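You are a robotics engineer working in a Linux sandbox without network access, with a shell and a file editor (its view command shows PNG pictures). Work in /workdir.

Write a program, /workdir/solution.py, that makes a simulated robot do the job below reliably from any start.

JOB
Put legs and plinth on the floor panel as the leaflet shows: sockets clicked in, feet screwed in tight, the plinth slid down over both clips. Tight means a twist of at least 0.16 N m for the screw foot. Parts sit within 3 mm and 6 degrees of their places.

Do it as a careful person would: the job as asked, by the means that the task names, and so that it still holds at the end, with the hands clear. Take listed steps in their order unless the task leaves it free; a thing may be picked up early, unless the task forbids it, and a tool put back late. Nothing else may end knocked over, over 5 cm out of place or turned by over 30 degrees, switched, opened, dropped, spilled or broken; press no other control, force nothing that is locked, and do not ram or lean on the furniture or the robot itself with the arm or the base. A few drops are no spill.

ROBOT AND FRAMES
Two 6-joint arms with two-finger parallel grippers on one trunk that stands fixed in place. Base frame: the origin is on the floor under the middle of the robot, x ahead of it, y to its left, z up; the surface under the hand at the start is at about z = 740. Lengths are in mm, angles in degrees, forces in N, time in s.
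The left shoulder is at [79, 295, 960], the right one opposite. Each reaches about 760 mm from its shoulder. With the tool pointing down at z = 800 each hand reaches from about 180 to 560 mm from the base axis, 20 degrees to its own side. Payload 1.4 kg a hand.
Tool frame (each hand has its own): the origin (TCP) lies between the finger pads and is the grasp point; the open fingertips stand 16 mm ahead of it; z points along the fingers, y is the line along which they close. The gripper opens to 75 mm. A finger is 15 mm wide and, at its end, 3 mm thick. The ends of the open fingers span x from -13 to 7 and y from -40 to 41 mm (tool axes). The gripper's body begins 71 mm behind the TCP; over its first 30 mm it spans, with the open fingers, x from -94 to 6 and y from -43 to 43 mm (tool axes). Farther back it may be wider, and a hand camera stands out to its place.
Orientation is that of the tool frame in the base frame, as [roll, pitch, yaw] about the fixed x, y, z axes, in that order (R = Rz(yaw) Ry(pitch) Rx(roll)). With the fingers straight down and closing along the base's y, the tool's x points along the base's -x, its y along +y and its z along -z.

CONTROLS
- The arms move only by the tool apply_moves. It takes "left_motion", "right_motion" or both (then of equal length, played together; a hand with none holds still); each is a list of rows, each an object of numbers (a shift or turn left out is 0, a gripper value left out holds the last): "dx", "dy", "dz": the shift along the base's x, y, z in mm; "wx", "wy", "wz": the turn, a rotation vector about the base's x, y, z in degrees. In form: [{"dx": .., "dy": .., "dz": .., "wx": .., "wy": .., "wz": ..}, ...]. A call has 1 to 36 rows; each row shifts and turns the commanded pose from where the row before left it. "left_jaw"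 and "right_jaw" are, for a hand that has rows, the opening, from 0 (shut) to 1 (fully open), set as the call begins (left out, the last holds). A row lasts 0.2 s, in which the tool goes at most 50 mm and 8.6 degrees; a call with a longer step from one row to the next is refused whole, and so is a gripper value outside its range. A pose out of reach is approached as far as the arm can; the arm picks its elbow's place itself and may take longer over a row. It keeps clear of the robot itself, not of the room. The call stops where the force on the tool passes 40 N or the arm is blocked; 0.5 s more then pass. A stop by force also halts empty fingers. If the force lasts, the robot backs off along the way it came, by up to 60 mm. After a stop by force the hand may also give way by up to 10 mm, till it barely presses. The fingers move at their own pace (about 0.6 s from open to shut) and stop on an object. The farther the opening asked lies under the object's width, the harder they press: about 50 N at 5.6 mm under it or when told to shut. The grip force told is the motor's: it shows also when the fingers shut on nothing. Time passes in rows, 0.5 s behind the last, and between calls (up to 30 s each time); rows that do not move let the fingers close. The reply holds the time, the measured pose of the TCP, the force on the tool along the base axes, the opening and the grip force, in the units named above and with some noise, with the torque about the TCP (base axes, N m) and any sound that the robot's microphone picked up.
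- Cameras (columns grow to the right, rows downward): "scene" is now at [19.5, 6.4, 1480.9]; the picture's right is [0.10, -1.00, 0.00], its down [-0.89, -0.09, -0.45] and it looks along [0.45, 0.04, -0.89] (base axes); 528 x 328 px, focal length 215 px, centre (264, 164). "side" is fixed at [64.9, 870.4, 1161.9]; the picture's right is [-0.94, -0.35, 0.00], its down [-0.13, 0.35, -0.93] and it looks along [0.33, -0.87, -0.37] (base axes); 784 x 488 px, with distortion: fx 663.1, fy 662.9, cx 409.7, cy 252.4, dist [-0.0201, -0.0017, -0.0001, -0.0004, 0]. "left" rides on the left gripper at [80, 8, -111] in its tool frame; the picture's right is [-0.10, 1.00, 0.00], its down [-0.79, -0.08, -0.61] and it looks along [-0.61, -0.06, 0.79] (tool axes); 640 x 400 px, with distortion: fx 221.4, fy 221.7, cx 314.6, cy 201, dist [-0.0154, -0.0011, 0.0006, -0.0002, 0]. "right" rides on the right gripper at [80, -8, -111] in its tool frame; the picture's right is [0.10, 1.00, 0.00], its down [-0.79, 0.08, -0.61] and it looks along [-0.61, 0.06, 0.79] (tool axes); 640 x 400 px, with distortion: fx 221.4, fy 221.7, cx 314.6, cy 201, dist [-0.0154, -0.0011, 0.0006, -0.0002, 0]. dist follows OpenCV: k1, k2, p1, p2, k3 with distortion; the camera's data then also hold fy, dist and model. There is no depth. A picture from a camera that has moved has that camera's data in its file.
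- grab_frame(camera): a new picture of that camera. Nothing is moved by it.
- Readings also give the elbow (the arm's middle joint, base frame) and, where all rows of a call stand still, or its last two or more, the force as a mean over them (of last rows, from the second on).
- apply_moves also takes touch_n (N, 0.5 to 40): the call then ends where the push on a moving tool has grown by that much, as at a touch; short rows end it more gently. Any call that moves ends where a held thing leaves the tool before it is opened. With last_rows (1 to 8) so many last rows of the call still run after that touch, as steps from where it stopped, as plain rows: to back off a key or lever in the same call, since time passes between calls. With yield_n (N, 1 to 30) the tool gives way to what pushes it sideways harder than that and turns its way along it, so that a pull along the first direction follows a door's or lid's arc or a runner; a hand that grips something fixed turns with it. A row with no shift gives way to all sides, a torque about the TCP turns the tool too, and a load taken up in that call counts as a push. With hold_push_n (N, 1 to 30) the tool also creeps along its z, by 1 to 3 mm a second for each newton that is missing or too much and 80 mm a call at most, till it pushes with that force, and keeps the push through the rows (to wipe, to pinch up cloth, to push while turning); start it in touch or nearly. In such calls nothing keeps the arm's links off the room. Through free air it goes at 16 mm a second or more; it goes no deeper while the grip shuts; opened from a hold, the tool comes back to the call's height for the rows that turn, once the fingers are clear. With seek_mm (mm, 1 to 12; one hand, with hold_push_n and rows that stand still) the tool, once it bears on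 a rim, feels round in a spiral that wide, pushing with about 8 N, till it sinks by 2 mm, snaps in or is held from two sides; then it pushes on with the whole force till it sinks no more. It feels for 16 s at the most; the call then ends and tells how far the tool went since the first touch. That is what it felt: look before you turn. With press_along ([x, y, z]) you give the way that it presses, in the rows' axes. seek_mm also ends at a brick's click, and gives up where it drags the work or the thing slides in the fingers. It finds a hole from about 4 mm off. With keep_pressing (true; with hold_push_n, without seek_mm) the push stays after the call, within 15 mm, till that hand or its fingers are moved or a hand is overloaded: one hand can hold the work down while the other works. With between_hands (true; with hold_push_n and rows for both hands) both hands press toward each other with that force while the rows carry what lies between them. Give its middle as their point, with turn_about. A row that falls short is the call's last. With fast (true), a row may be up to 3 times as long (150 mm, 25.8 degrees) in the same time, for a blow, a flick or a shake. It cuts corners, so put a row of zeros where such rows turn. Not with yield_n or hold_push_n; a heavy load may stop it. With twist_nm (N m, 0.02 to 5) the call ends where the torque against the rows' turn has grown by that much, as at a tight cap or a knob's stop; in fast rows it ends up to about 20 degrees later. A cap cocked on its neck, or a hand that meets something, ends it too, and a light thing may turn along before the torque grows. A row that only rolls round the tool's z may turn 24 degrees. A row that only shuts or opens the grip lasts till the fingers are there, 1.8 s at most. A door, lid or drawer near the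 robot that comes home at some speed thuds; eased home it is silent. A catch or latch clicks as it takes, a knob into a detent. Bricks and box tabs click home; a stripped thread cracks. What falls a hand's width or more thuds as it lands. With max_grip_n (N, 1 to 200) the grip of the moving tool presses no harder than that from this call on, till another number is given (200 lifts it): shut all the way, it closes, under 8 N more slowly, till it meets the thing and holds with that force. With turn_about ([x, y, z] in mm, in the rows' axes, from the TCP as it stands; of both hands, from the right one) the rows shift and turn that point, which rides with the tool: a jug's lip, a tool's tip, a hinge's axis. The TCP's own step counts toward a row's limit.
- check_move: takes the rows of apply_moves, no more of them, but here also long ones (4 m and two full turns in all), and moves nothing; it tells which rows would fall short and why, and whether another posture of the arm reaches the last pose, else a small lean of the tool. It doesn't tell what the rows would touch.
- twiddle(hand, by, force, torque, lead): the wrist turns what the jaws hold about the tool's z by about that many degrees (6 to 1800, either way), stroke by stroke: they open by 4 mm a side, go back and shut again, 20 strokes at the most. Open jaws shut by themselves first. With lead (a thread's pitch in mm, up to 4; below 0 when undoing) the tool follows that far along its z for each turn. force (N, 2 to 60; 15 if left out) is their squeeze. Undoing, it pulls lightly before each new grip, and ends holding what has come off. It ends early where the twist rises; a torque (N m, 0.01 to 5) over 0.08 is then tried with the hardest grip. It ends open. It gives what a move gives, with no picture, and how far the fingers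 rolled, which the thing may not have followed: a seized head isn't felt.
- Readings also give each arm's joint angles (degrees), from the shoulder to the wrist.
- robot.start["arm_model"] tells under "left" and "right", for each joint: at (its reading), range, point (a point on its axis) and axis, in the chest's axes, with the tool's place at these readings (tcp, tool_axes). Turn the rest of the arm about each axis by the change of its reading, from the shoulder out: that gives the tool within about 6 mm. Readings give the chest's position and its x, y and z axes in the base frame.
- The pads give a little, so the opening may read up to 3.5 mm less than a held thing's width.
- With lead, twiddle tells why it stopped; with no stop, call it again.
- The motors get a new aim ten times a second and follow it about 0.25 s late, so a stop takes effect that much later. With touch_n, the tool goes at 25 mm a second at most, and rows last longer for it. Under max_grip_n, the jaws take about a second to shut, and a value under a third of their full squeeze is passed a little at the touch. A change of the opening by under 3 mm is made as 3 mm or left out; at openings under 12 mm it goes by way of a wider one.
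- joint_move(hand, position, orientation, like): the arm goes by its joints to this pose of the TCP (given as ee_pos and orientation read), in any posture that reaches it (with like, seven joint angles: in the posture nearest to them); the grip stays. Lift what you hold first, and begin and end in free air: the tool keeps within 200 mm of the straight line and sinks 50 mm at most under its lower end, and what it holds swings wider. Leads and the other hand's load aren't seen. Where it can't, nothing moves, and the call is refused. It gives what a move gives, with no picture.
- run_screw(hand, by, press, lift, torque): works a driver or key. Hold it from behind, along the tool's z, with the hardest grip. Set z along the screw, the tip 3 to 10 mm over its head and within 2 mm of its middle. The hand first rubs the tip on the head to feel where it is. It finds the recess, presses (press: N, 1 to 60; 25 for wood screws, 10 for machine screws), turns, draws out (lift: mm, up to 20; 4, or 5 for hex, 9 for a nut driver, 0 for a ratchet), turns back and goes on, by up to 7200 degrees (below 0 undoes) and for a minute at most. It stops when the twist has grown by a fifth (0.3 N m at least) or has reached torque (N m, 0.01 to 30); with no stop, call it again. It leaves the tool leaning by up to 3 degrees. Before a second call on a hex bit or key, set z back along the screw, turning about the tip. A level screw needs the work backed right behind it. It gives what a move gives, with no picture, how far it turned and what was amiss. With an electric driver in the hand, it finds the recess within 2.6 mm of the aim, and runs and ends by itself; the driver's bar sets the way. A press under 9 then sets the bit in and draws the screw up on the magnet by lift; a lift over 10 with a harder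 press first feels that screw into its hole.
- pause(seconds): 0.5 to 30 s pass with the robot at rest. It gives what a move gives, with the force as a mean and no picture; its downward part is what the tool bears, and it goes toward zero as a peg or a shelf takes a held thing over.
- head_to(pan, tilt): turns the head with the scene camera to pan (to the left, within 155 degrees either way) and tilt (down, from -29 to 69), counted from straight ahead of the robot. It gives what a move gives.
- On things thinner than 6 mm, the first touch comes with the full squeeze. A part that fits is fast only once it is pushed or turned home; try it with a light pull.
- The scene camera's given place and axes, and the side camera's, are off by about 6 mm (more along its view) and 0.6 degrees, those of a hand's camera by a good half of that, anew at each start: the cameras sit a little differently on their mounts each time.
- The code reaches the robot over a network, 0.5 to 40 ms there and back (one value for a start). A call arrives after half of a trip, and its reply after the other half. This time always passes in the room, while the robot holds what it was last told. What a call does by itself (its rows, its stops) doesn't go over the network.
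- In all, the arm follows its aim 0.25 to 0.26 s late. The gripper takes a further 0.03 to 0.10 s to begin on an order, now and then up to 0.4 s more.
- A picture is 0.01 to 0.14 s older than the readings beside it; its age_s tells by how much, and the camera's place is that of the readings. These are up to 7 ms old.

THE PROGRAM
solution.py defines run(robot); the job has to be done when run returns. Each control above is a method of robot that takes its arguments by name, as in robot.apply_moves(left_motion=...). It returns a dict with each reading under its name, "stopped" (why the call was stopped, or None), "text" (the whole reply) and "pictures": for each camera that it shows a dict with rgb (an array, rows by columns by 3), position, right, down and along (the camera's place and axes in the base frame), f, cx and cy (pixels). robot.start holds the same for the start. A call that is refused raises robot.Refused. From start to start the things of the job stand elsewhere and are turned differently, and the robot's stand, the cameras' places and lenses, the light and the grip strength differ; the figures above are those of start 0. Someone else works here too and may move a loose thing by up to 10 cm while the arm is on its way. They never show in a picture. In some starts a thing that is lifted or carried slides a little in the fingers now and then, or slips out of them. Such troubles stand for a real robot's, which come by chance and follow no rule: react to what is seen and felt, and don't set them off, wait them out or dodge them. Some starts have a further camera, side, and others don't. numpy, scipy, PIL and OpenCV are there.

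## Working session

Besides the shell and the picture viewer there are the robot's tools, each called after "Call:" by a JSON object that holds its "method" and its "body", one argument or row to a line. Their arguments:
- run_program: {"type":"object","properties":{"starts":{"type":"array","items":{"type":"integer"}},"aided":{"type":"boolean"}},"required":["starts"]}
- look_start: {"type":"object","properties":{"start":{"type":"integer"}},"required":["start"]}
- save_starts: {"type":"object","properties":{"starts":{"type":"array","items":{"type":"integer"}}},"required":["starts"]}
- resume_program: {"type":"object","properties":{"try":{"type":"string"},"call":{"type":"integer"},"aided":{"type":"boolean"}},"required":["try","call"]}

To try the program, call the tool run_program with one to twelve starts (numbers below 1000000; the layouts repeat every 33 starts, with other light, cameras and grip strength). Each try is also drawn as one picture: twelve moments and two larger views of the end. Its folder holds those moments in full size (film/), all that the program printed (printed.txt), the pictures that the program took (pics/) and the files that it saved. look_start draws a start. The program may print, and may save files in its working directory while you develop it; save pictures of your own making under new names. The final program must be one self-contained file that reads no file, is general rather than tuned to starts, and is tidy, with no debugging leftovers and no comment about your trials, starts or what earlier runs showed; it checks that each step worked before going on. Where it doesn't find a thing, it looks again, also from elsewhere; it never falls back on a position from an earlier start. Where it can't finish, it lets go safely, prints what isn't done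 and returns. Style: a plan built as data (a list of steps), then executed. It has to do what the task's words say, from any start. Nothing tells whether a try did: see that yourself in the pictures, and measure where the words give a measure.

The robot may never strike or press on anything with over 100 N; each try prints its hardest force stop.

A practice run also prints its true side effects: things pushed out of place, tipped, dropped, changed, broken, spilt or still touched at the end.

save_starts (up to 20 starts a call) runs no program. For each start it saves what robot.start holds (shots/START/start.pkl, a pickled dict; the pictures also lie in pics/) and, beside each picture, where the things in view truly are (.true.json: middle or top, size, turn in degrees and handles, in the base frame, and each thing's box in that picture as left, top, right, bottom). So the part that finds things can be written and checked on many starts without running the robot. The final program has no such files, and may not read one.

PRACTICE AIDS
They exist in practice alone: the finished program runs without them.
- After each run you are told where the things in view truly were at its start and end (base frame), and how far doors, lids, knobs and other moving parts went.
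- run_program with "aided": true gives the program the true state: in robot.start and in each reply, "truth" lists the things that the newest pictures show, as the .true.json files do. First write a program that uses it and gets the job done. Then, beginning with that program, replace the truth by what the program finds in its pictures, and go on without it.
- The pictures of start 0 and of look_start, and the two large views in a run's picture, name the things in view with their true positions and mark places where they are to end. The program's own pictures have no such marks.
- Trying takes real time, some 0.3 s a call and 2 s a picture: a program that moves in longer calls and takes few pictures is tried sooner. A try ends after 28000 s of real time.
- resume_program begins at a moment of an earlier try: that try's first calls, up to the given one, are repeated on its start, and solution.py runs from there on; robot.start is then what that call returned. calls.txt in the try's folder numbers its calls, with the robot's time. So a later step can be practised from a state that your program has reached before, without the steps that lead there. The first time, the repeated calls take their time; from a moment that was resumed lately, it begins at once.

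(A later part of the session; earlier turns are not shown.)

```bash
cd /workdir && cat src/72_scooping.py src/73_fetching.py src/80_plan.py
```

```text
# ---------------------------------------------------------------- scooping up what no plain grasp reaches

SCOOP_RUN, SCOOP_RISE = 12, 12  # a fingertip starts so far from the edge, and so high


@dataclass
class Scoop:
    """One fingertip slides along the table to an edge; as the fingers shut, the part swings into line with them.

    In the part's frame: the grasp that comes of it, the point where the edge meets the table, the ways in and up."""

    grasp: np.ndarray
    width: float
    cost: float
    swing: float
    edge: np.ndarray
    way: np.ndarray
    up: np.ndarray
    depth: float
    narrowing: tuple = ()  # openings on the way to shutting

    def tool(self, opening, depth):
        """The tool's pose with the lower fingertip on the table, that far past the edge."""
        side = np.cross(self.up, self.way)
        tool = pose(rotation=turn(side * self.swing) @ self.grasp[:3, :3])
        tips = (carry(tool, corners) for corners in both_fingers(FINGER_TIP[:4], opening))
        tip = min(tips, key=lambda corners: corners.mean(0) @ self.up)
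        foremost = self.way * (tip @ self.way).max() + self.up * (tip @ self.up).min() + side * (tip @ side).mean()
        return shifted(tool, self.edge + self.way * depth - foremost)

    def stages(self):
        """Where the open hand starts and where it ends, both somewhat raised."""
        return [shifted(self.tool(opening_for(self.width), depth), self.up * SCOOP_RISE)
                for depth in (-SCOOP_RUN, self.depth)]


@functools.cache
def scoops_on(kind):
    """A clip is scooped by the wall of its ring, a plinth that lies on its rails by its upper edge."""
    scoops = []
    if kind is CLIPS:
        for angle, side, lean in itertools.product(range(140, 401, 10), (90, -90), range(32, 53, 3)):
            out = turn(UP * angle)[:, 0]
            grasp = pose(out * 19 + UP * 21) @ pointing(angle + side)
            scoops.append(Scoop(grasp, 6, lean / 4, -lean, out * 21, -out, UP, 3, (20, 14)))
    if kind is PLINTHS:
        for x, yaw, pitch, swing in itertools.product(range(-80, 81, 20), (0, 180), range(0, 58, 3), (30, 35, 40, 44)):
            grasp = pose((x, BOARD / 2, 87)) @ pointing(yaw, pitch) @ pose((0, 0, -16))
            cost = abs(x) / 10 + pitch / 20 + swing / 10
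            scoops.append(Scoop(grasp, BOARD, cost, swing, np.array([x, -9, 100]), -UP, np.array([0, 1, 0]), 14))
    return [scoop for scoop in scoops if carry(scoop.stages[1], hand_points(round(opening_for(scoop.width)))[1])
            .dot(scoop.up).min() > scoop.edge @ scoop.up + SCOOP_RISE + 2]


def plan_scoop(bench, part):
    """The best scoop for a part, as a move that has the scoop's start for its grasp."""
    scoops = [scoop for scoop in scoops_on(part.kind) if part.place[2, :3] @ scoop.up > 0.8]
    moves = []
    for arm in bench.arms if scoops else ():
        starts, ends = part.place @ np.swapaxes([scoop.stages for scoop in scoops], 0, 1)
        costs = np.maximum(reach_costs(arm, starts, Site(part.place)), reach_costs(arm, ends, Site(part.place)))
        costs += [scoop.cost for scoop in scoops]
        for k in np.argsort(costs)[:min(40, np.isfinite(costs).sum())]:
            tools, widths = np.array([starts[k], ends[k]]), np.full(2, scoops[k].width)
            cost = 2 * REGRASP_COST + costs[k] + crowding(arm, tools, widths, PICK_LIFT, bench.obstacles(part)).max()
            moves.append(Move(cost, arm, scoops[k].stages[0], scoops[k].width, None, False, scoops[k]))
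    return min((move for move in moves if np.isfinite(move.cost)), key=lambda move: move.cost, default=None)


def scoop_up(bench, part, move):
    """Come down before a part, slide a fingertip up to it, and shut the fingers while that one stays on the table."""
    arm, scoop, wide = move.arm, move.scoop, opening_for(move.width)
    come_down(bench, arm, part.place @ move.grasp)
    start = part.place @ scoop.tool(wide, -SCOOP_RUN)
    arm.line(shifted(arm.aimed, start[:3, 3] - arm.tool[:3, 3] - UP * 4), 4)
    for opening in (wide, *scoop.narrowing):
        goal = part.place @ scoop.tool(opening, scoop.depth)
        sink = max(0, start[2, 3] - goal[2, 3])
        for again in range(4 if opening == wide else 1):
            shift = (goal - arm.tool)[:3, 3] * (1, 1, 0) - UP * sink
            if not again or shift @ part.place[:3, :3] @ scoop.way > 2:
                arm.line(shifted(arm.aimed, shift), 4, opening=opening)
        start = goal
    arm.set_fingers(0, max_grip_n=200)
    bench.hold = hold = Hold(bench, part, move)
    hold.inside = inverse(scoop.grasp)
    hold.source = raised(hold.place, max(0, TABLE_Z - lowest(part.kind, hold.place)))
    return hold
# ---------------------------------------------------------------- fetching a part


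def plan_way(bench, part, ends):
    """A part's first move on its way to one of the ends. It is scooped up if plain grasps are very awkward."""
    moves = [bench.plan_move(part, ends)]
    if moves[0] is None or moves[0].cost > 5 * REGRASP_COST:
        moves.append(plan_scoop(bench, part))
    return min(filter(None, moves), key=lambda move: move.cost, default=None)


def fetch(bench, part, move, ends, slot=None):
    """Take a part, changing the grasp on the way as needed. Gives the hold and the end that it suits."""
    for _ in range(4):
        if move is None:
            break
        move = come_over(bench, part, move, lambda: plan_way(bench, part, ends))
        hold = (scoop_up if move.scoop else take)(bench, part, move)
        if move.last and slot and slot.has_entered(bench.panel, part.place):
            return hold, move.goal
        lift_off(hold, 2 if move.scoop else 1)
        move = bench.plan_move(part, ends) or move
        if move.scoop:
            break
        if move.last:
            return hold, move.goal
        set_down(hold, move.goal)
        move = plan_way(bench, part, ends)
    raise Setback(f"no way was found to bring the {part.kind.name} to its place")


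def put_aside(bench, part, ends=None):
    """Move a loose part to where it is out of the way."""
    ends = ends or bench.resting_sites(part)
    set_down(*fetch(bench, part, plan_way(bench, part, ends), ends))


def sites_under(bench, part):
    """Where a lying plinth can stand on the patch of table that it covers."""
    ridge = carry(part.place, (0, BOARD / 2, 50 - np.clip(250 * part.place[2, 2], -25, 25)))
    middle = pose((*ridge[:2], TABLE_Z), (0, 0, heading(part.place[:, 0])))
    return [Site(middle @ yawed(yaw) @ pose((0, -BOARD / 2, 0))) for yaw in (0, 180)]
# ---------------------------------------------------------------- the plan

MOST_SETBACKS, MOST_SETBACKS_A_STEP = 24, 7


@dataclass
class Step:
    name: str
    done: Callable[[], bool]
    do: Callable[[], None]
    setbacks: int = 0


def free_hands(bench):
    """Let go of what is held: where it is if it is caught there or has gone, else where it can stand."""
    hold = bench.hold
    if hold is None:
        return
    hold.arm.relax()
    if hold.caught or not hold.firm:
        return hold.let_go()
    withdraw(hold.arm, 20)
    hold.part.place = hold.place
    bench.park(bench.other(hold.arm))
    move = bench.plan_move(hold.part, bench.resting_sites(hold.part), regrasp=False)
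    set_down(hold, move.goal if move else hold.source)


def take_stock(bench):
    free_hands(bench)
    bench.survey()


def steps_for(bench, slot):
    steps = [
        Step(f"make room for {slot.name}", lambda: slot.part or not bench.in_the_way(slot),
             lambda: put_aside(bench, bench.in_the_way(slot)[0])),
        Step(f"put in {slot.name}", lambda: slot.part,
             lambda: (hang_plinth if slot.kind is PLINTHS else put_in)(bench, slot)),
    ]
    if slot.kind is FEET:
        steps.append(Step(f"screw {slot.name} tight", lambda: slot.fast, lambda: tighten(bench, slot)))
    return steps


def preparing_steps(bench):
    """A plinth that lies rails up can only be had by its rails. It is stood up while the empty panel gives room."""
    def plinths(test):
        begun = any(slot.part for slot in bench.slots)
        return [part for part in bench.loose if part.kind is PLINTHS and test(part) and not begun]

    def rails_up():
        return plinths(lambda part: part.place[2, 1] < -0.8)

    def on_panel():
        return plinths(lambda part: PANEL.distance(carry(inverse(bench.panel), centre_of(part) * (1, 1, 0) + UP * PANEL_Z)) < 20)

    table = [site for part in rails_up() for site in sites_under(bench, part)]
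    return [
        Step("stand the plinth up", lambda: not rails_up(), lambda: put_aside(bench, rails_up()[0])),
        Step("take the plinth off the panel", lambda: not on_panel(), lambda: put_aside(bench, on_panel()[0], table)),
    ] if table else []


def assembly_steps(bench):
    """The leaflet's steps: sockets (the nearest first), tubes, clips, plinth, feet."""
    first, *sockets = sorted(bench.slots[:SOCKETS.count], key=lambda slot: slot.poses(bench.panel)[0][0, 3])
    return [
        *preparing_steps(bench),
        *steps_for(bench, first),
        Step("draw the panel within reach", lambda: bench.panel[0, 3] < PANEL_WITHIN or all(s.part for s in sockets),
             lambda: draw_panel_near(bench, first)),
        *(step for slot in sockets + bench.slots[SOCKETS.count:] for step in steps_for(bench, slot)),
        Step("look the work over", lambda: bench.inspected, bench.inspect),
    ]


def execute(bench, plan):
    """Do the first step that isn't done, again and again. Tells whether all have got done."""
    for _ in range(3 * len(plan) + 3 * MOST_SETBACKS):
        step = next((step for step in plan if not step.done()), None)
        if step is None:
            return True
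        if step.setbacks >= MOST_SETBACKS_A_STEP or bench.setbacks >= MOST_SETBACKS:
            break
        try:
            step.do()
        except Exception as trouble:
            print(f"{step.name}: {trouble}")
            step.setbacks, bench.setbacks = step.setbacks + 1, bench.setbacks + 1
            bench.surveyed = isinstance(trouble, Flaw)
    return False


def stand_clear(bench):
    for action in (free_hands, free_hands, lambda _: bench.hold and bench.hold.let_go(),
                   *(functools.partial(Bench.park, arm=arm, wary=True) for arm in bench.arms * 2)):
            action(bench)


def run(robot):
    bench = Bench(robot)
    plan = [Step("find the panel and the parts", lambda: bench.surveyed, lambda: take_stock(bench))]
    if execute(bench, plan):
        plan += assembly_steps(bench)
        execute(bench, plan)
    stand_clear(bench)
    undone = [slot.name for slot in bench.slots if not slot.done]
    print(f"Not done: {', '.join(undone)}." if undone else "All parts are in place.")
```

```bash
cd /workdir && cat src/75_fitting.py src/78_screwing.py
```

```text
# ---------------------------------------------------------------- putting parts in

SEARCHES = {  # how far a part swings sideways (mm) and is turned (degrees) in each round of feeling for the way in
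    SOCKETS: ((6, 0), (8, 0), (10, 0), (10, 3), (10, -3), (12, 0), (12, 5), (12, -5)),
    TUBES: ((6, 0), (7, 8), (7, -8), (8, 0), (7, 16), (7, -16), (7, 24), (7, -24), (7, -32), (9, -12), (9, 4), (9, 20)),
    CLIPS: ((6, 0), (8, 0), (10, 0), (10, 0), (12, 0), (12, 0), (14, 0)),
    FEET: ((6, 0), (8, 0), (10, 0), (10, 0), (12, 0), (12, 0)),
}
SHAKES = ((2, 0), (3, 5), (4, 8), (7, 8), (12, 5))  # push (N) and swing (mm) for a part that sticks on its way down
PRESSES = (8, 14, 19, 23, 27, 31, 35, 38)
MOST_LAG = 135  # the robot takes an arm that trails its aim by much more for blocked
PANEL_WITHIN, PANEL_DRAWN_TO = 445, 405


def choose_part(bench, slot):
    """The loose part that is easiest to bring to a slot, its first move, and the ways that it may end."""
    kind = slot.kind
    parts = [part for part in bench.loose if part.kind is kind and slot.has_entered(bench.panel, part.place)]
    if not parts:
        parts, slot.turned = [part for part in bench.loose if part.kind is kind], 0
    ends = [Site(place, kind.entry + 20, pressed=kind is SOCKETS) for place in slot.poses(bench.panel)]
    if not parts:
        raise Setback(f"no {kind.name} was found")
    for direct in (True, False):
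        moves = [bench.plan_move(part, ends, regrasp=False) if direct else plan_way(bench, part, ends) for part in parts]
        options = sorted((option for option in zip(parts, moves) if option[1]), key=lambda option: option[1].cost)
        if options and (not direct or options[0][1].cost < 2 * REGRASP_COST):
            return *options[0], ends
    raise Setback(f"no way was found to bring a {kind.name} to its place")


def cross(radius, direction):
    return [np.r_[turn(UP * angle)[:, 0] * radius, 0, 0, 0] for angle in (direction, direction + 90)]


def feel_way_in(hold, slot, seat):
    """Rest the part on what takes it and stir it about till it drops in. Gives the seat as it was felt."""
    entry = slot.kind.entry
    inside = entry - (9 if slot.kind is TUBES else 3)  # a tube also sinks a little when its flats don't match
    hold.carry_to(raised(seat, entry + 18))
    for _ in range(3):
        seat = hold.sight(slot, seat)
        hold.glide(raised(seat, entry + 7), mm=6)
        seat = hold.sight(slot, seat, 0.4)
        hold.settle(raised(seat, entry + 4))
        hold.glide(raised(seat, entry - 3), -UP * 2.5, mm=3)
        for count, (radius, yaw) in enumerate(SEARCHES[slot.kind]):
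            height = hold.height_over(seat)
            if height < inside:
                break
            hold.stir(raised(seat, min(entry, height)) @ yawed(yaw), -UP * 3.5, cross(radius, 34 * count))
        seat = hold.sight(slot, seat, 0.4)
        step = step_to(seat, hold.place)
        if step[2] < inside + 1 and slot.kind.in_line(step):
            return nudged(seat, step * (1, 1, 0, 0, 0, slot.kind is not CLIPS))
        hold.arm.relax()
        hold.glide(raised(hold.place, entry + 18 - step[2]))
    raise Setback(f"{slot.name} didn't find its way in")


def work_down(hold, seat, sideways=NO_FORCE):
    """Slide a part down to its seat, shaking it the harder the more it sticks. Tells whether it got there."""
    along, across, about = np.r_[seat[:3, 0], 0, 0, 0], np.r_[seat[:3, 1], 0, 0, 0], np.r_[0, 0, 0, UP]
    ways = {PLINTHS: (along, along), TUBES: (along, across, about)}.get(hold.part.kind, (along, across))
    level = 0
    for _ in range(25):
        (push, swing), height = SHAKES[level], hold.height_over(seat)
        lower, force = raised(seat, max(height - 14, -1)), sideways - UP * push
        if swing:
            hold.stir(lower, force, swing * np.array(ways))
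        else:
            hold.glide(lower, force, mm=5)
        level += hold.height_over(seat) > height - 2
        if hold.height_over(seat) < 1 or level == len(SHAKES) or (level > 1 and hold.height_over(seat) < 2.5):
            break
    return hold.height_over(seat) < 2.5


def true_up(hold, slot, seat, watcher=None):
    """Shift and turn a part that has play in its seat till it is seen in the middle of that."""
    for _ in range(4):
        seat = hold.sight(slot, seat, 0.4, watcher)
        step = step_to(hold.place, seat) * ((1, 1, 0, 0, 0, 0) if watcher else (0, 0, 0, 0, 0, 1))
        if np.linalg.norm(step) < 1.5:
            break
        step = np.clip(step, -5, 5)
        hold.play([hold.arm.aim + hold.joints_at(nudged(hold.place, step)) - hold.joints_at(hold.place)] * 2)
    return seat


def click_in(hold, slot, seat):
    """Press a socket ever harder till it snaps home. Tells whether it is in."""
    arm, start = hold.arm, hold.arm.joints
    strain = arm.build.strain(start, hold.place[:3, 3], -UP)
    arm.sounds.clear()
    for force in PRESSES:
        path = joint_path(arm, [arm.aim, start + strain * force], 12, 3)
        path = path[np.linalg.norm(arm.build.tool(path)[:, :3, 3] - arm.tool[:3, 3], axis=1) < MOST_LAG]
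        if arm.sounds or not len(path):
            break
        try:
            hold.play(path)
        except Stopped:
            break
    snapped = any("snap" in sound for sound in arm.sounds)
    arm.relax()
    seat = hold.sight(slot, seat, 0.4)
    return hold.height_over(seat) < (3.5 if snapped else 1.2)


def leave_in(hold, slot, watcher=None):
    """Let go of a part in its slot, and see that it stays as it should."""
    bench, part = hold.bench, hold.part
    hold.let_go(slot.kind.entry + 20)
    bench.loose.remove(part)
    slot.part = part
    bench.check(slot, watcher or hold.arm)


def put_in(bench, slot):
    hold, seat = fetch(bench, *choose_part(bench, slot), slot)
    if not slot.has_entered(bench.panel, hold.place):
        seat = feel_way_in(hold, slot, seat)
    hold.caught = True
    if slot.kind is SOCKETS:
        slot.fast = click_in(hold, slot, seat)
        if not slot.fast:
            raise Setback(f"{slot.name} didn't click in")
    else:
        work_down(hold, seat)
    if slot.kind is CLIPS:
        true_up(hold, slot, seat)
    leave_in(hold, slot)


def hang_plinth(bench, slot):
    """Set the plinth's face against the clips' tabs and slide it down, while the other hand's camera watches."""
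    hold, seat = fetch(bench, *choose_part(bench, slot), slot)
    watcher, out, entry = bench.other(hold.arm), seat[:3, 1], slot.kind.entry
    if not slot.has_entered(bench.panel, hold.place):
        hold.carry_to(shifted(seat, UP * (entry + 23) + out * 14))
    hold.part.place = hold.place
    bench.watch(watcher, carry(seat, box((-149, -105, 105, 149), (0,), (0, 30, 70))), -out)
    for _ in range(3):
        for gap, spread in ((14, 1), (4, 0.5)) if not slot.has_entered(bench.panel, hold.place) else ():
            seat = hold.sight(slot, seat, spread, watcher)
            hold.glide(shifted(seat, UP * entry + out * gap), mm=5)
            hold.settle(shifted(seat, UP * entry + out * gap))
        hold.glide(shifted(seat, UP * min(entry, hold.height_over(seat)) - out * 1.5), -out * 2.5, mm=3)
        if work_down(hold, shifted(seat, -out * 1.5), -out * 2):
            hold.glide(seat, -UP * 2, mm=3)
            seat = true_up(hold, slot, seat, watcher)
            hold.caught = slot.holds(seat, hold.place, leeway=1.3)
            if hold.caught:
                return leave_in(hold, slot, watcher)
        hold.stir(raised(seat, entry), NO_FORCE, [np.r_[seat[:3, 0] * 5, 0, 0, 0]] * 2)
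        hold.glide(shifted(seat, UP * (entry + 23) + out * 14))
    raise Setback("the plinth didn't slide down over the clips")


def draw_panel_near(bench, slot):
    """Slide the panel toward the robot by a socket that is fast in it, so that the far legs can be pressed."""
    part = slot.part
    goal = shifted(part.place, (PANEL_DRAWN_TO - bench.panel[0, 3], 0, 0))
    ends = [Site(goal, PICK_LIFT, pressed=True)]
    move = bench.plan_move(part, ends, regrasp=False)
    if move is None:
        raise Setback("no grasp was found by which to draw the panel nearer")
    hold = take(bench, part, come_over(bench, part, move, lambda: bench.plan_move(part, ends, regrasp=False)))
    hold.caught, start = True, hold.place
    goal = shifted(start, goal[:3, 3] - part.place[:3, 3])
    for place in [*between(start, goal, rows_needed(start, goal, 12, 5)), goal, goal]:
        aim = hold.arm.aim + hold.joints_at(nudged(hold.place, np.clip(step_to(hold.place, place), -15, 15))) - hold.arm.joints
        if hold.arm.distance_to(hold.arm.build.tool(aim)) < MOST_LAG / 1.5:
            hold.play(joint_path(hold.arm, [hold.arm.aim, aim], 5, 2))
    hold.arm.relax()
    bench.move_panel(hold.place @ inverse(start) @ bench.panel)
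    hold.let_go()
    bench.surveyed = False
# ---------------------------------------------------------------- screwing feet tight

LONGEST_STROKE, TURN_PER_ROW = 200, 16
FREE_TURN = THREAD_TURN - 60
LIGHT_GRIP, FIRM_GRIP = 10, 30  # N: with either, the fingers slip before the panel would turn along
SNUG, TIGHT = 0.12, 0.42  # N m
DISC_WIDTH, DISC_OPENING = 54, 66


def disc_grasps(foot, pitch, yaws):
    """Tool poses with the fingertips on the rim of the disc of a foot whose origin is at that point."""
    point = foot + UP * (FOOT_HEIGHT - DISC + 3.5)
    return np.array([tool for tool, _, _ in grasps_at(point, DISC_WIDTH, 16, yaws, (pitch,), corner=5)])


@dataclass
class Stroke:
    """A hand's clockwise turn about a foot's axis, from the first yaw to the last."""

    arm: Arm
    pitch: float
    first: float
    last: float

    @property
    def yaw(self):
        middle = (self.first + self.last) / 2
        return middle + wrapped(heading(self.arm.tool[:, 1]) - 90 - middle)

    @property
    def gripping(self):
        return abs(self.arm.opening - DISC_WIDTH) < 5

    def aims(self, foot, end, push=0.0, sink=0.0):
        count = 1 + max(1, math.ceil(abs(end - self.yaw) / TURN_PER_ROW))
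        tools = disc_grasps(foot, self.pitch, np.linspace(self.yaw, end, count))
        path = self.arm.build.joints(shifted(tools, np.linspace(0, -sink * UP, count)))
        return np.array([joints + self.arm.build.strain(joints, foot, -UP * push) for joints in path])

    def sweep(self, aims, opening, wait, **options):
        self.arm.play(np.r_[[aims[0]] * wait, eased(aims[0], aims[1:])], opening, fast=True, **options)

    def go_back(self, foot):
        self.sweep(self.aims(foot, self.first), DISC_OPENING, 2)

    def spin(self, foot, angle):
        """Turn the foot quickly by that angle, following it down its thread."""
        sink = THREAD_LENGTH * angle / THREAD_TURN
        self.sweep(self.aims(foot, self.yaw - angle, 1.5, sink), 0, 4, max_grip_n=LIGHT_GRIP)

    def pull(self, foot):
        """Turn in small steps till the stroke ends or the twist is well over what is asked. Tells whether it is."""
        arm = self.arm
        arm.set_fingers(0, max_grip_n=FIRM_GRIP)
        for _ in range(LONGEST_STROKE // 6):
            before, after = self.aims(foot, self.yaw - (12 if arm.torque[2] < SNUG else 4))
            arm.play([arm.aim + (after - before) * share for share in (0.5, 1, 1)])
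            if arm.torque[2] > TIGHT or self.yaw < self.last + 6 or not self.gripping:
                break
        return arm.torque[2] > TIGHT and self.gripping


def choose_stroke(bench, slot):
    yaws, options = np.arange(270, -271, -10), []
    foot = carry(bench.panel, (*slot.spot, FEET.seat - THREAD_LENGTH))
    obstacles = bench.obstacles(slot.part)
    for arm, pitch in itertools.product(bench.arms, range(-20, 51, 10)):
        tools = disc_grasps(foot, pitch, yaws)
        costs = reach_costs(arm, tools, Site(pose(foot), PICK_LIFT + THREAD_LENGTH))
        some = np.isfinite(costs)
        costs[some] += crowding(arm, tools[some], np.full(some.sum(), DISC_WIDTH), PICK_LIFT, obstacles)
        for length in range(3, LONGEST_STROKE // 10 + 1):
            means = np.lib.stride_tricks.sliding_window_view(costs, length + 1).mean(1)
            first = means.argmin()
            stroke = Stroke(arm, pitch, yaws[first], yaws[first + length])
            options.append((means[first] + abs(pitch + 5) / 20 + 60 / length, stroke))
    cost, stroke = min(options, key=lambda option: option[0])
    if np.isinf(cost):
        raise Setback(f"{slot.name} can't be turned from anywhere")
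    return stroke


def tighten(bench, slot):
    """Turn a foot stroke by stroke: quickly while it is sure to run free, then feeling for the twist."""
    stroke, part = choose_stroke(bench, slot), slot.part
    arm, sweep = stroke.arm, stroke.first - stroke.last
    bench.park(bench.other(arm))
    bench.go(arm, arm.build.joints(hover_of(disc_grasps(part.place[:3, 3], stroke.pitch, [stroke.first])[0], PICK_LIFT)))
    view = arm.look()
    bench.measure_panel(view)
    if not bench.confirm(part, [view]) or not slot.has_entered(bench.panel, part.place):
        bench.unseat(slot)
        raise Setback(f"{slot.name} isn't in its tube")

    def foot():
        return np.r_[part.place[:2, 3], slot.poses(bench.panel)[0][2, 3]]

    if abs(foot()[2] - part.place[2, 3]) > 4:
        slot.turned = np.clip(slot.turned + (foot()[2] - part.place[2, 3]) * THREAD_TURN / THREAD_LENGTH, 0, THREAD_TURN)
    come_down(bench, arm, disc_grasps(foot(), stroke.pitch, [stroke.first])[0])
    arm.set_fingers(DISC_OPENING)
    for _ in range(math.ceil(1.5 * THREAD_TURN / sweep) + 2):
        angle = min(sweep, FREE_TURN - slot.turned)
        if angle > 0:
            stroke.spin(foot(), angle)
            slot.turned += angle * stroke.gripping
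        if slot.turned >= FREE_TURN and stroke.yaw > stroke.last + 20:
            slot.fast = stroke.pull(foot())
        if slot.fast or not stroke.gripping:
            break
        stroke.go_back(foot())
    part.place = pose(foot())
    arm.relax()
    arm.set_fingers(FULL_OPENING)
    withdraw(arm)
    if not slot.fast:
        raise Setback(f"{slot.name} didn't get tight")
    bench.check(slot, arm)
```

```bash
cd /workdir && cat src/40_arm.py src/60_grasps.py src/45_room.py
```

```text
# ---------------------------------------------------------------- moving an arm

FULL_OPENING = 75.0
MOST_SAG = 14  # a tool that is farther off its goal is held back by something
ROW_KEYS = ("dx", "dy", "dz", "wx", "wy", "wz")


class Setback(Exception):
    """Something didn't go as planned; another look and another go may mend it."""


class Flaw(Setback):
    """A part is seen to sit wrongly; all else is as it was."""


class Stopped(Setback):
    """The robot ended a move early."""


def rows_needed(a, b, mm, degrees):
    step = step_to(a, b)
    return max(1, math.ceil(np.linalg.norm(step[:3]) / mm), math.ceil(np.linalg.norm(step[3:]) / degrees))


def between(a, b, count):
    """Poses on the straight way from a (left out) to b."""
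    return nudged(a, np.outer(np.arange(1, count + 1) / count, step_to(a, b)))


def eased(start, path):
    """The path with a gentle start and end, and a moment at rest."""
    path = np.r_[[start], path]
    count = len(path) - 1
    times = [0.3, *np.arange(0.9, count - 0.9), count - 0.55, count - 0.15, count, count]
    return np.array([np.interp(times, range(count + 1), column) for column in path.T]).T


class Arm:
    """One arm. joints is where it has got to, aim where it was last told to go."""

    def __init__(self, robot, name, side):
        self.robot, self.name, self.side, self.sounds = robot, name, side, []
        self.note(robot.start)
        stated_camera = View(robot.start["pictures"][name]).stated
        self.build = Build(side, inverse(read_pose(side, self.joints)) @ stated_camera)
        self.aim, self.astray = self.joints, False  # astray: since a stop, the aim is only roughly known
        self.white = None  # the panel's colour in its camera

    def note(self, reply):
        def value(key):
            return np.array(reply[f"{self.name}_{key}"], float)

        axes = Rotation.from_euler("xyz", value("orientation"), True).as_matrix()
        self.joints = read_joints(self.side, pose(value("ee_pos"), axes))
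        self.opening, self.force, self.torque = float(value("opening")), value("force"), value("torque")
        self.sounds += [reply["heard"]] if reply.get("heard") else []
        self.reply = reply

    @property
    def tool(self):
        return self.build.tool(self.joints)

    @property
    def aimed(self):
        return self.build.tool(self.aim)

    def distance_to(self, tool):
        return np.linalg.norm(tool[:3, 3] - self.tool[:3, 3])

    def play(self, path, opening=None, **options):
        """Send the aim through a list of joint readings, one to a row."""
        if joint_room(np.array(path)).min() < -12:
            raise Setback(f"the {self.name} arm can't reach that far")
        if opening is not None:
            options[f"{self.name}_jaw"] = float(np.clip(opening / FULL_OPENING, 0, 1))
        for first in range(0, len(path), 36):
            piece = within_limits(np.array(path[first:first + 36]))
            poses = read_pose(self.side, np.r_[[self.aim], piece])
            rows = []
            for a, b in zip(poses, poses[1:]):
                count = rows_needed(a, b, *np.multiply((48, 8.3), 3 if options.get("fast") else 1))
                rows += [dict(zip(ROW_KEYS, (step_to(a, b) / count).round(4).tolist()))] * count
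            for start in range(0, len(rows), 36):
                self.note(self.robot.apply_moves(**{f"{self.name}_motion": rows[start:start + 36]}, **options))
                if self.reply["stopped"] or "out of reach" in self.reply["text"]:
                    lead = self.build.strain(self.joints, self.tool[:3, 3], -self.force, -self.torque)
                    self.aim, self.astray = self.joints + lead * (np.linalg.norm(self.force) > 5), True
                    raise Stopped(f"the {self.name} arm was stopped: {self.reply['stopped'] or 'out of reach'}")
            self.aim = piece[-1]

    def renew_aim(self):
        """In free air, give the robot the aim as a pose, not as a step."""
        tool = read_pose(self.side, self.aim)
        angles = Rotation.from_matrix(tool[:3, :3]).as_euler("xyz", True)
        with contextlib.suppress(self.robot.Refused):
            self.note(self.robot.joint_move(hand=self.name, position=tool[:3, 3].tolist(), orientation=angles.tolist(),
                                            like=np.insert(self.aim, 2, 0).tolist()))
            self.astray = bool(self.reply["stopped"])

    def straight(self, goal, mm=25, degrees=6):
        """The path on which the aim goes straight to a tool pose."""
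        return self.build.joints(between(self.aimed, goal, rows_needed(self.aimed, goal, mm, degrees)))

    def line(self, goal, mm=25, degrees=6, **options):
        self.play(eased(self.aim, self.straight(goal, mm, degrees)), **options)

    def settle(self, goal, tolerance=1.0, tries=3):
        """In free air, take out what sag and friction have left between the tool and its goal."""
        for _ in range(tries):
            if not tolerance < np.linalg.norm(step_to(self.tool, goal) * (1, 1, 0.5, 1, 1, 1)) < MOST_SAG:
                break
            self.play([self.aim + self.build.joints(goal) - self.joints])

    def relax(self):
        """Take all push off the tool."""
        self.play(np.linspace(self.aim, self.joints, 2 + int(np.abs(self.aim - self.joints).max() / 2.5))[1:])
        self.play([self.joints])

    def set_fingers(self, opening, **options):
        self.play([self.aim], opening, **options)

    def look(self):
        view = View(self.robot.grab_frame(camera=self.name)["pictures"][self.name])
        view.joints = read_joints(self.side, view.stated @ inverse(self.build.stated_mount))
        view.arm, view.opening = self, self.opening
        self.joints = view.joints
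        return self.place_camera(view)

    def place_camera(self, view):
        view.camera = self.build.camera(view.joints)
        view.tool = self.build.tool(view.joints)
        view.covers = [(hand_shape(round(view.opening)), view.tool)]
        return view
# ---------------------------------------------------------------- choosing grasps

PICK_LIFT = 35
REGRASP_COST = 6.0


@dataclass(eq=False)
class Grasps:
    """Tool poses in a part's frame, the part's width between the fingers, and what speaks against each."""

    tools: np.ndarray
    widths: np.ndarray
    costs: np.ndarray


@dataclass
class Site:
    """A pose of a part, how far it has to be free to rise from there, and whether it is to be pressed there."""

    place: np.ndarray
    lift: float = PICK_LIFT
    pressed: bool = False


def opening_for(width):
    return min(FULL_OPENING, width + 20)


def grasps_at(point, width, ahead, yaws, pitches, cost=0.0, corner=0):
    """Grasps that have a point that far ahead of the TCP; leaning, they rise by the fingertip's corner."""
    return [(pose(point + UP * corner * abs(math.sin(math.radians(pitch)))) @ pointing(yaw, pitch) @ pose((0, 0, -ahead)),
             width, cost + min(abs(pitch - 5), 75) / 30) for yaw in yaws for pitch in pitches]


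def tab_cost(tool):
    """What speaks against a grasp on a clip's ring: a finger that would brush the tab, or a tab out of sight."""
    tips = np.concatenate([hand_points(opening)[0] for opening in (42, 52, 62)])
    if CLIP_TAB.distance(carry(tool, tips)).min() < 4:
        return np.inf
    eye = np.array([80.0, 0, -111])
    hidden = hand_shape(42).hides(carry(inverse(tool), CLIP_TAB.corners), eye, 1)
    hidden |= TUBE.hides(CLIP_TAB.corners + UP * 20, carry(tool, eye) + UP * 20, 1)
    return 2.5 * hidden.mean()


@functools.cache
def grasps_on(kind):
    leans, all_round = range(-30, 71, 5), range(0, 360, 15)
    if kind is SOCKETS:
        entries = grasps_at(UP * (PLATE + 3), 38, 16, range(30, 360, 60), leans, corner=6)
        entries += grasps_at(UP * 18, 38, 10, range(30, 360, 60), range(-90, 121, 10), cost=3)
    elif kind is TUBES:
        entries = grasps_at(UP * 66, 33, 6, all_round, range(-170, 181, 10))
        entries += grasps_at(UP * 36, 33, 6, all_round, range(-165, 181, 15), cost=1)
        entries += grasps_at(UP * 82, 33, 11, all_round, range(40, 71, 5), cost=3)
        entries += grasps_at(UP * 26, 33, 11, all_round, range(110, 141, 5), cost=3)
    elif kind is CLIPS:
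        leans = [*range(-30, 40, 5), *range(40, 53, 2), 55, 60, 65]
        entries = [(tool, width, cost + tab_cost(tool))
                   for tool, width, cost in grasps_at(UP * 3, 42, 16, range(0, 360, 10), leans, corner=5)]
        entries += grasps_at(np.array([0, 8, 3]), 58, 16, (0, 180), leans, cost=3, corner=5)
    elif kind is FEET:
        entries = grasps_at(UP * (FOOT_HEIGHT - DISC), 54, 16, all_round, leans, corner=5)
        entries += grasps_at(UP * (FOOT_HEIGHT - DISC / 2), 54, 8, all_round, range(-165, 181, 15), cost=3)
    else:
        entries = [entry for x in range(-60, 61, 20) for entry in
                   grasps_at(np.array([x, BOARD / 2, 80]), BOARD, 0, (0, 180), range(-40, 61, 5), cost=abs(x) / 12)]
        entries += [entry for x in (-105, 105) for yaw, sign in ((90, 1), (270, -1)) for entry in
                    grasps_at(np.array([x, -4.5, 36]), 29, 16, (yaw,), sign * np.arange(40, 91, 5), cost=4)]
    tools, widths, costs = map(np.array, zip(*entries))
    free = np.isfinite(costs)
    for width in np.unique(widths):
        for opening in (width + 7, opening_for(width)):
            tips, rest = (gaps(carry(tools, points), [(kind.shape, pose())]) for points in hand_points(round(opening)))
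            free &= (widths != width) | ((tips > 0) & (rest > 2))
    return Grasps(tools[free], widths[free], costs[free])


def hover_of(tools, lift):
    return raised(tools, lift) @ pose((0, 0, -30))


def approach_joints(arm, tools, lift):
    return [arm.build.joints(t) for t in (tools, raised(tools, lift), hover_of(tools, lift))]


def lag_under(arm, joints, point, force):
    """How far the tool trails its aim as it presses down on a point."""
    aim = joints + arm.build.strain(joints, point, -UP * force)
    refused = 4 * max(0, -joint_room(aim))
    refused += 3 * max(0, 10 - BASE_PLATE.distance(carry(read_pose(arm.side, aim), CAMERA_STALK)).min())
    return np.linalg.norm(arm.build.tool(aim)[:3, 3] - arm.build.tool(joints)[:3, 3]) + refused


def reach_costs(arm, tools, site):
    """How awkward it is for the arm to come down to each of these tool poses (inf: it can't)."""
    costs = np.full(len(tools), np.inf)
    distance = np.hypot(tools[:, 0, 3] - 60, tools[:, 1, 3] - 300 * arm.side)
    some = (tools[:, 2, 2] < 0.1) & (np.abs(tools[:, 2, 1]) < 0.88) & (distance < 780)
    stages = approach_joints(arm, tools[some], site.lift)
    joints, room = stages[0], np.min([joint_room(joints) for joints in stages], axis=0)
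    awkward = ((joints[:, 4] - 90) / 60) ** 2 + (joints[:, 5] / 110) ** 2 + 12 / np.maximum(room, 1)
    awkward += np.maximum(50 - joints[:, 2], 0) / 15 + np.maximum(distance[some] - 430, 0) / 60
    for k in np.flatnonzero((room > 4) & site.pressed):
        awkward[k] += (lag_under(arm, joints[k], site.place[:3, 3], 30) / 95) ** 4
    costs[some] = np.where(room > 4, awkward, np.inf)
    return costs


def crowding(arm, tools, widths, lift, obstacles):
    """What the nearness of other things adds to the cost of each tool pose (inf: the hand would touch)."""
    costs = np.zeros(len(tools))
    for width in np.unique(widths):
        some = widths == width
        stages = approach_joints(arm, tools[some], lift)
        tips, rest = np.min([clearance(arm, stages[0], width, obstacles),
                             *(clearance(arm, joints, opening_for(width), obstacles) for joints in stages)], axis=0)
        costs[some] = np.where((tips > 0.5) & (rest > 1), 6 / np.maximum(tips + 2, 1) + 25 / np.maximum(rest, 1), np.inf)
    return costs


@dataclass
class Move:
    """The first hop of a part's way: who takes it how, and where to. last: that is where it is to end."""

    cost: float
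    arm: Arm
    grasp: np.ndarray
    width: float
    goal: np.ndarray
    last: bool
    scoop: "Scoop" = None


def cheapest_chain(costs, own, ends):
    """Hops (site, grasp, site) from site 0 to one of the sites 1 to ends, by a table of site and grasp costs."""
    reached, chains = np.r_[0, np.full(len(costs) - 1, np.inf)], [[]] * len(costs)
    best = np.inf, []
    for hop in range(3):
        leaving = reached[:, None] + costs
        origins = leaving.argmin(0)
        arriving = leaving.min(0) + own + REGRASP_COST * (hop > 0) + costs
        chains = [chains[origins[grasp]] + [(origins[grasp], grasp, site)] for site, grasp in enumerate(arriving.argmin(1))]
        reached = arriving.min(1)
        end = 1 + reached[1:ends + 1].argmin()
        if reached[end] < best[0]:
            best = reached[end], chains[end]
        reached[:ends + 1] = np.inf
    return best


def best_move(arms, grasps, sites, ends, obstacles, holder=None):
    """The sites are: where the part is, then so many ends, then where it may be set down between.

    holder: the arm that has the part in the last of the grasps already."""
    size, hope = len(grasps.costs), 1.5  # hope: the crowding that is assumed till it has been worked out
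    own = np.tile(grasps.costs, 2)
    costs = hope + np.array([np.concatenate([reach_costs(arm, site.place @ grasps.tools, site) for arm in arms])
                             for site in sites], np.float32)
    known = ~np.isfinite(costs)
    if holder:
        costs[0], known[0] = np.inf, True
        costs[0, (arms.index(holder) + 1) * size - 1] = 0
    for _ in range(400):
        total, chain = cheapest_chain(costs, own, ends)
        if not chain:
            return None
        if all(known[a, grasp] and known[b, grasp] for a, grasp, b in chain):
            _, grasp, site = chain[0]
            return Move(total, arms[grasp // size], grasps.tools[grasp % size], grasps.widths[grasp % size],
                        sites[site].place, site <= ends)
        for a, grasp, b in chain:
            first = grasp // size * size
            for site in (a, b):
                ranks = np.where(known[site], np.inf, costs[a] + costs[b] + own)[first:first + size]
                some = np.argsort(ranks)[:min(np.isfinite(ranks).sum(), 150 if site == 0 else 30)]
                costs[site, first + some] += crowding(arms[grasp // size], sites[site].place @ grasps.tools[some],
                                                      grasps.widths[some], sites[site].lift, obstacles) - hope
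                known[site, first + some] = True
    return None
# ---------------------------------------------------------------- keeping clear

FAR = 40.0
BASE_PLATE = Shape([box((-200, 160), (-445, 445), (600, 882))], spacing=500)
LEAFLET = Shape([np.r_[box((-12, 200), (-227, 227), (0,)), box((153, 200), (-227, 227), (270,))]], spacing=500)
TRAY_CLUTTER_Z = 766.0


@functools.cache
def hand_points(opening):
    """Points on the fingertips, and on the rest of the hand."""
    tips = np.concatenate(both_fingers(surface_points(FINGER_TIP, 7), opening))
    finger = np.r_[surface_points(FINGER, 14), surface_points(FINGER_BACK, 16)]
    rest = [*both_fingers(finger[finger[:, 2] < -12], opening),
            surface_points(PALM, 26), surface_points(CAMERA_STALK, 22)]
    return tips, np.concatenate(rest)


def gaps(points, obstacles):
    """For each cloud of points (n x m x 3), how near it comes to the obstacles."""
    flat = points.reshape(-1, 3)
    least = np.full(len(flat), FAR * 2)
    for shape, place in obstacles:
        corners = carry(place, shape.corners)
        near = np.arange(len(flat))
        for axis in (2, 0, 1):
            values = flat[near, axis]
            near = near[(values > corners[:, axis].min() - FAR * 2) & (values < corners[:, axis].max() + FAR * 2)]
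        for first in range(0, len(near), 5000):
            some = near[first:first + 5000]
            least[some] = np.minimum(least[some], shape.distance(carry(inverse(place), flat[some])))
    return least.reshape(points.shape[:-1]).min(-1)


def clearance(arm, joints, opening, obstacles):
    """How far the fingertips, and how far hand and forearm, keep from table and obstacles."""
    tools, places = arm.build.links(joints)
    _, elbow, knuckle, wrist = places.swapaxes(0, 1)
    tips, rest = (carry(tools, points) for points in hand_points(round(opening)))
    links = np.stack([wrist, wrist + 45 * tools[:, :3, 2], knuckle, (2 * knuckle + elbow) / 3], 1)
    tip_gap = np.minimum(gaps(tips, obstacles), tips[..., 2].min(1) - TABLE_Z + 2)
    over_tray = rest[..., 2].min(1) - TRAY_Z
    rest_gap = np.minimum(gaps(rest, obstacles), np.maximum(over_tray - 8.5, over_tray / 3))
    link_gap = np.minimum(gaps(links, obstacles), links[..., 2].min(1) - TRAY_CLUTTER_Z) - 42
    return np.minimum(tip_gap, FAR), np.minimum(np.minimum(rest_gap, link_gap), FAR - 5)


def lifted(arm, joints, level):
    """Joints that bring the tool up to a level: straight up while it reaches, then by the shoulder."""
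    tool = arm.build.tool(joints)
    rise = max(0.0, level - tool[2, 3])
    for share in (1, 0.75, 0.5, 0.25, 0):
        result = arm.build.joints(raised(tool, rise * share))
        if joint_room(result) > 2:
            break
    lever = np.hypot(tool[0, 3] - 80, tool[1, 3] - 300 * arm.side)
    return result - np.degrees(rise * (1 - share) / lever) * np.eye(6)[1]


def joint_path(arm, stops, mm=36, degrees=7):
    """Rows from one set of joint readings to the next, in none of which the tool goes farther than that."""
    path = []
    for a, b in zip(stops, stops[1:]):
        poses = arm.build.tool(np.linspace(a, b, 7))
        steps = np.array([step_to(p, q) for p, q in zip(poses, poses[1:])])
        count = 6 * (np.linalg.norm(steps.reshape(-1, 2, 3), axis=2) / (mm, degrees)).max()
        path += list(np.linspace(a, b, math.ceil(count) + 1)[1:])
    return np.array(path or [stops[-1]])


def route(arm, goal, obstacles, opening, load=None, margin=18):
    """A path of joint readings to the goal, as low as it can go clear of everything."""
    options = []
    for level in (0, 830, 860, 890, 920, 950, 980, 1020):
        stops = [arm.aim, lifted(arm, arm.aim, level), lifted(arm, goal, level), goal]
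        path = np.r_[[arm.aim], joint_path(arm, stops, 14, 4)]
        room = np.minimum(*clearance(arm, path, opening, obstacles))
        if load is not None:
            points = carry(arm.build.tool(path), load)
            room = np.minimum(room, np.minimum(gaps(points, obstacles), points[..., 2].min(1) - TRAY_CLUTTER_Z))
        places = arm.build.tool(path)[:, :3, 3]
        aside = np.linalg.norm(places[:, None, :2] - places[[0, -1], :2], axis=2)
        wanted = np.minimum(margin, (room[[0, -1]] - 2 + 0.3 * aside).min(1))
        options.append(((room - wanted).min(), level, stops))
        if options[-1][0] >= 0:
            break
    return eased(arm.aim, joint_path(arm, max(options)[2]))


def travel(arm, goal, obstacles, opening=FULL_OPENING):
    """Take an empty hand to the goal's joint readings."""
    arm.play(route(arm, goal, obstacles, max(opening, arm.opening)), opening)
    if arm.astray:
        arm.renew_aim()


def body_of(arm):
    """An arm as obstacles to the other."""
    tools, places = arm.build.links(arm.joints)
    cube = box(*[(-36, 36)] * 3)
    limbs = [np.r_[cube + a, cube + b] for a, b in itertools.pairwise([*places[0, 1:], carry(tools[0], (-44, 0, -120))])]
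    return [(hand_shape(round(arm.opening)), tools[0]), (Shape([CAMERA_STALK], spacing=500), tools[0]),
            (Shape(limbs, spacing=500), pose())]


def viewpoints(arm, marks, obstacles, count, facing=UP, pool=0.25, seed=0, screens=()):
    """Postures from which the hand's camera sees marks on a face well. Of the best share, the most unlike."""
    x, y, _ = marks.mean(0)
    low, high = (max(235, x - 300), y - 300, 890, -80, -20, -35), (max(300, x + 40), y + 300, 1000, 80, 45, 35)
    draws = np.random.default_rng(seed).uniform(low, high, (4000, 6))
    joints = arm.build.joints(np.array([shifted(pointing(*d[3:]), d[:3]) for d in draws if d[1] * arm.side > -100]))
    joints = joints[(joint_room(joints) > 6) & (joints[:, 1] > -28)]  # folded up further, it is in its own way
    joints = joints[np.minimum(*clearance(arm, joints, FULL_OPENING, obstacles)) >= 30]
    merits = []
    for tool in arm.build.tool(joints):
        camera = tool @ arm.build.mount
        local = carry(inverse(camera), marks)
        shown = (np.abs(local[:, :2]) < local[:, 2:] * (1.25, 0.8)).all(1)
        shown &= ~hand_shape(75).hides(carry(inverse(tool), marks), arm.build.mount[:3, 3], 3)
        for shape, place in screens:
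            shown &= ~shape.hides(carry(inverse(place), marks), carry(inverse(place), camera[:3, 3]), 3)
        merits.append(shown @ ((camera[:3, 3] - marks) @ facing / np.linalg.norm(local, axis=1) ** 1.3))
    joints = joints[np.argsort(merits)[::-1][:max(10, int(len(joints) * pool))]]
    chosen = list(joints[:1])
    while 0 < len(chosen) < count:
        chosen.append(joints[np.linalg.norm(joints[:, None] - chosen, axis=2).min(1).argmax()])
    ordered = [arm.aim]
    while chosen:
        ordered.append(chosen.pop(int(np.linalg.norm(chosen - ordered[-1], axis=1).argmin())))
    return ordered[1:]
```

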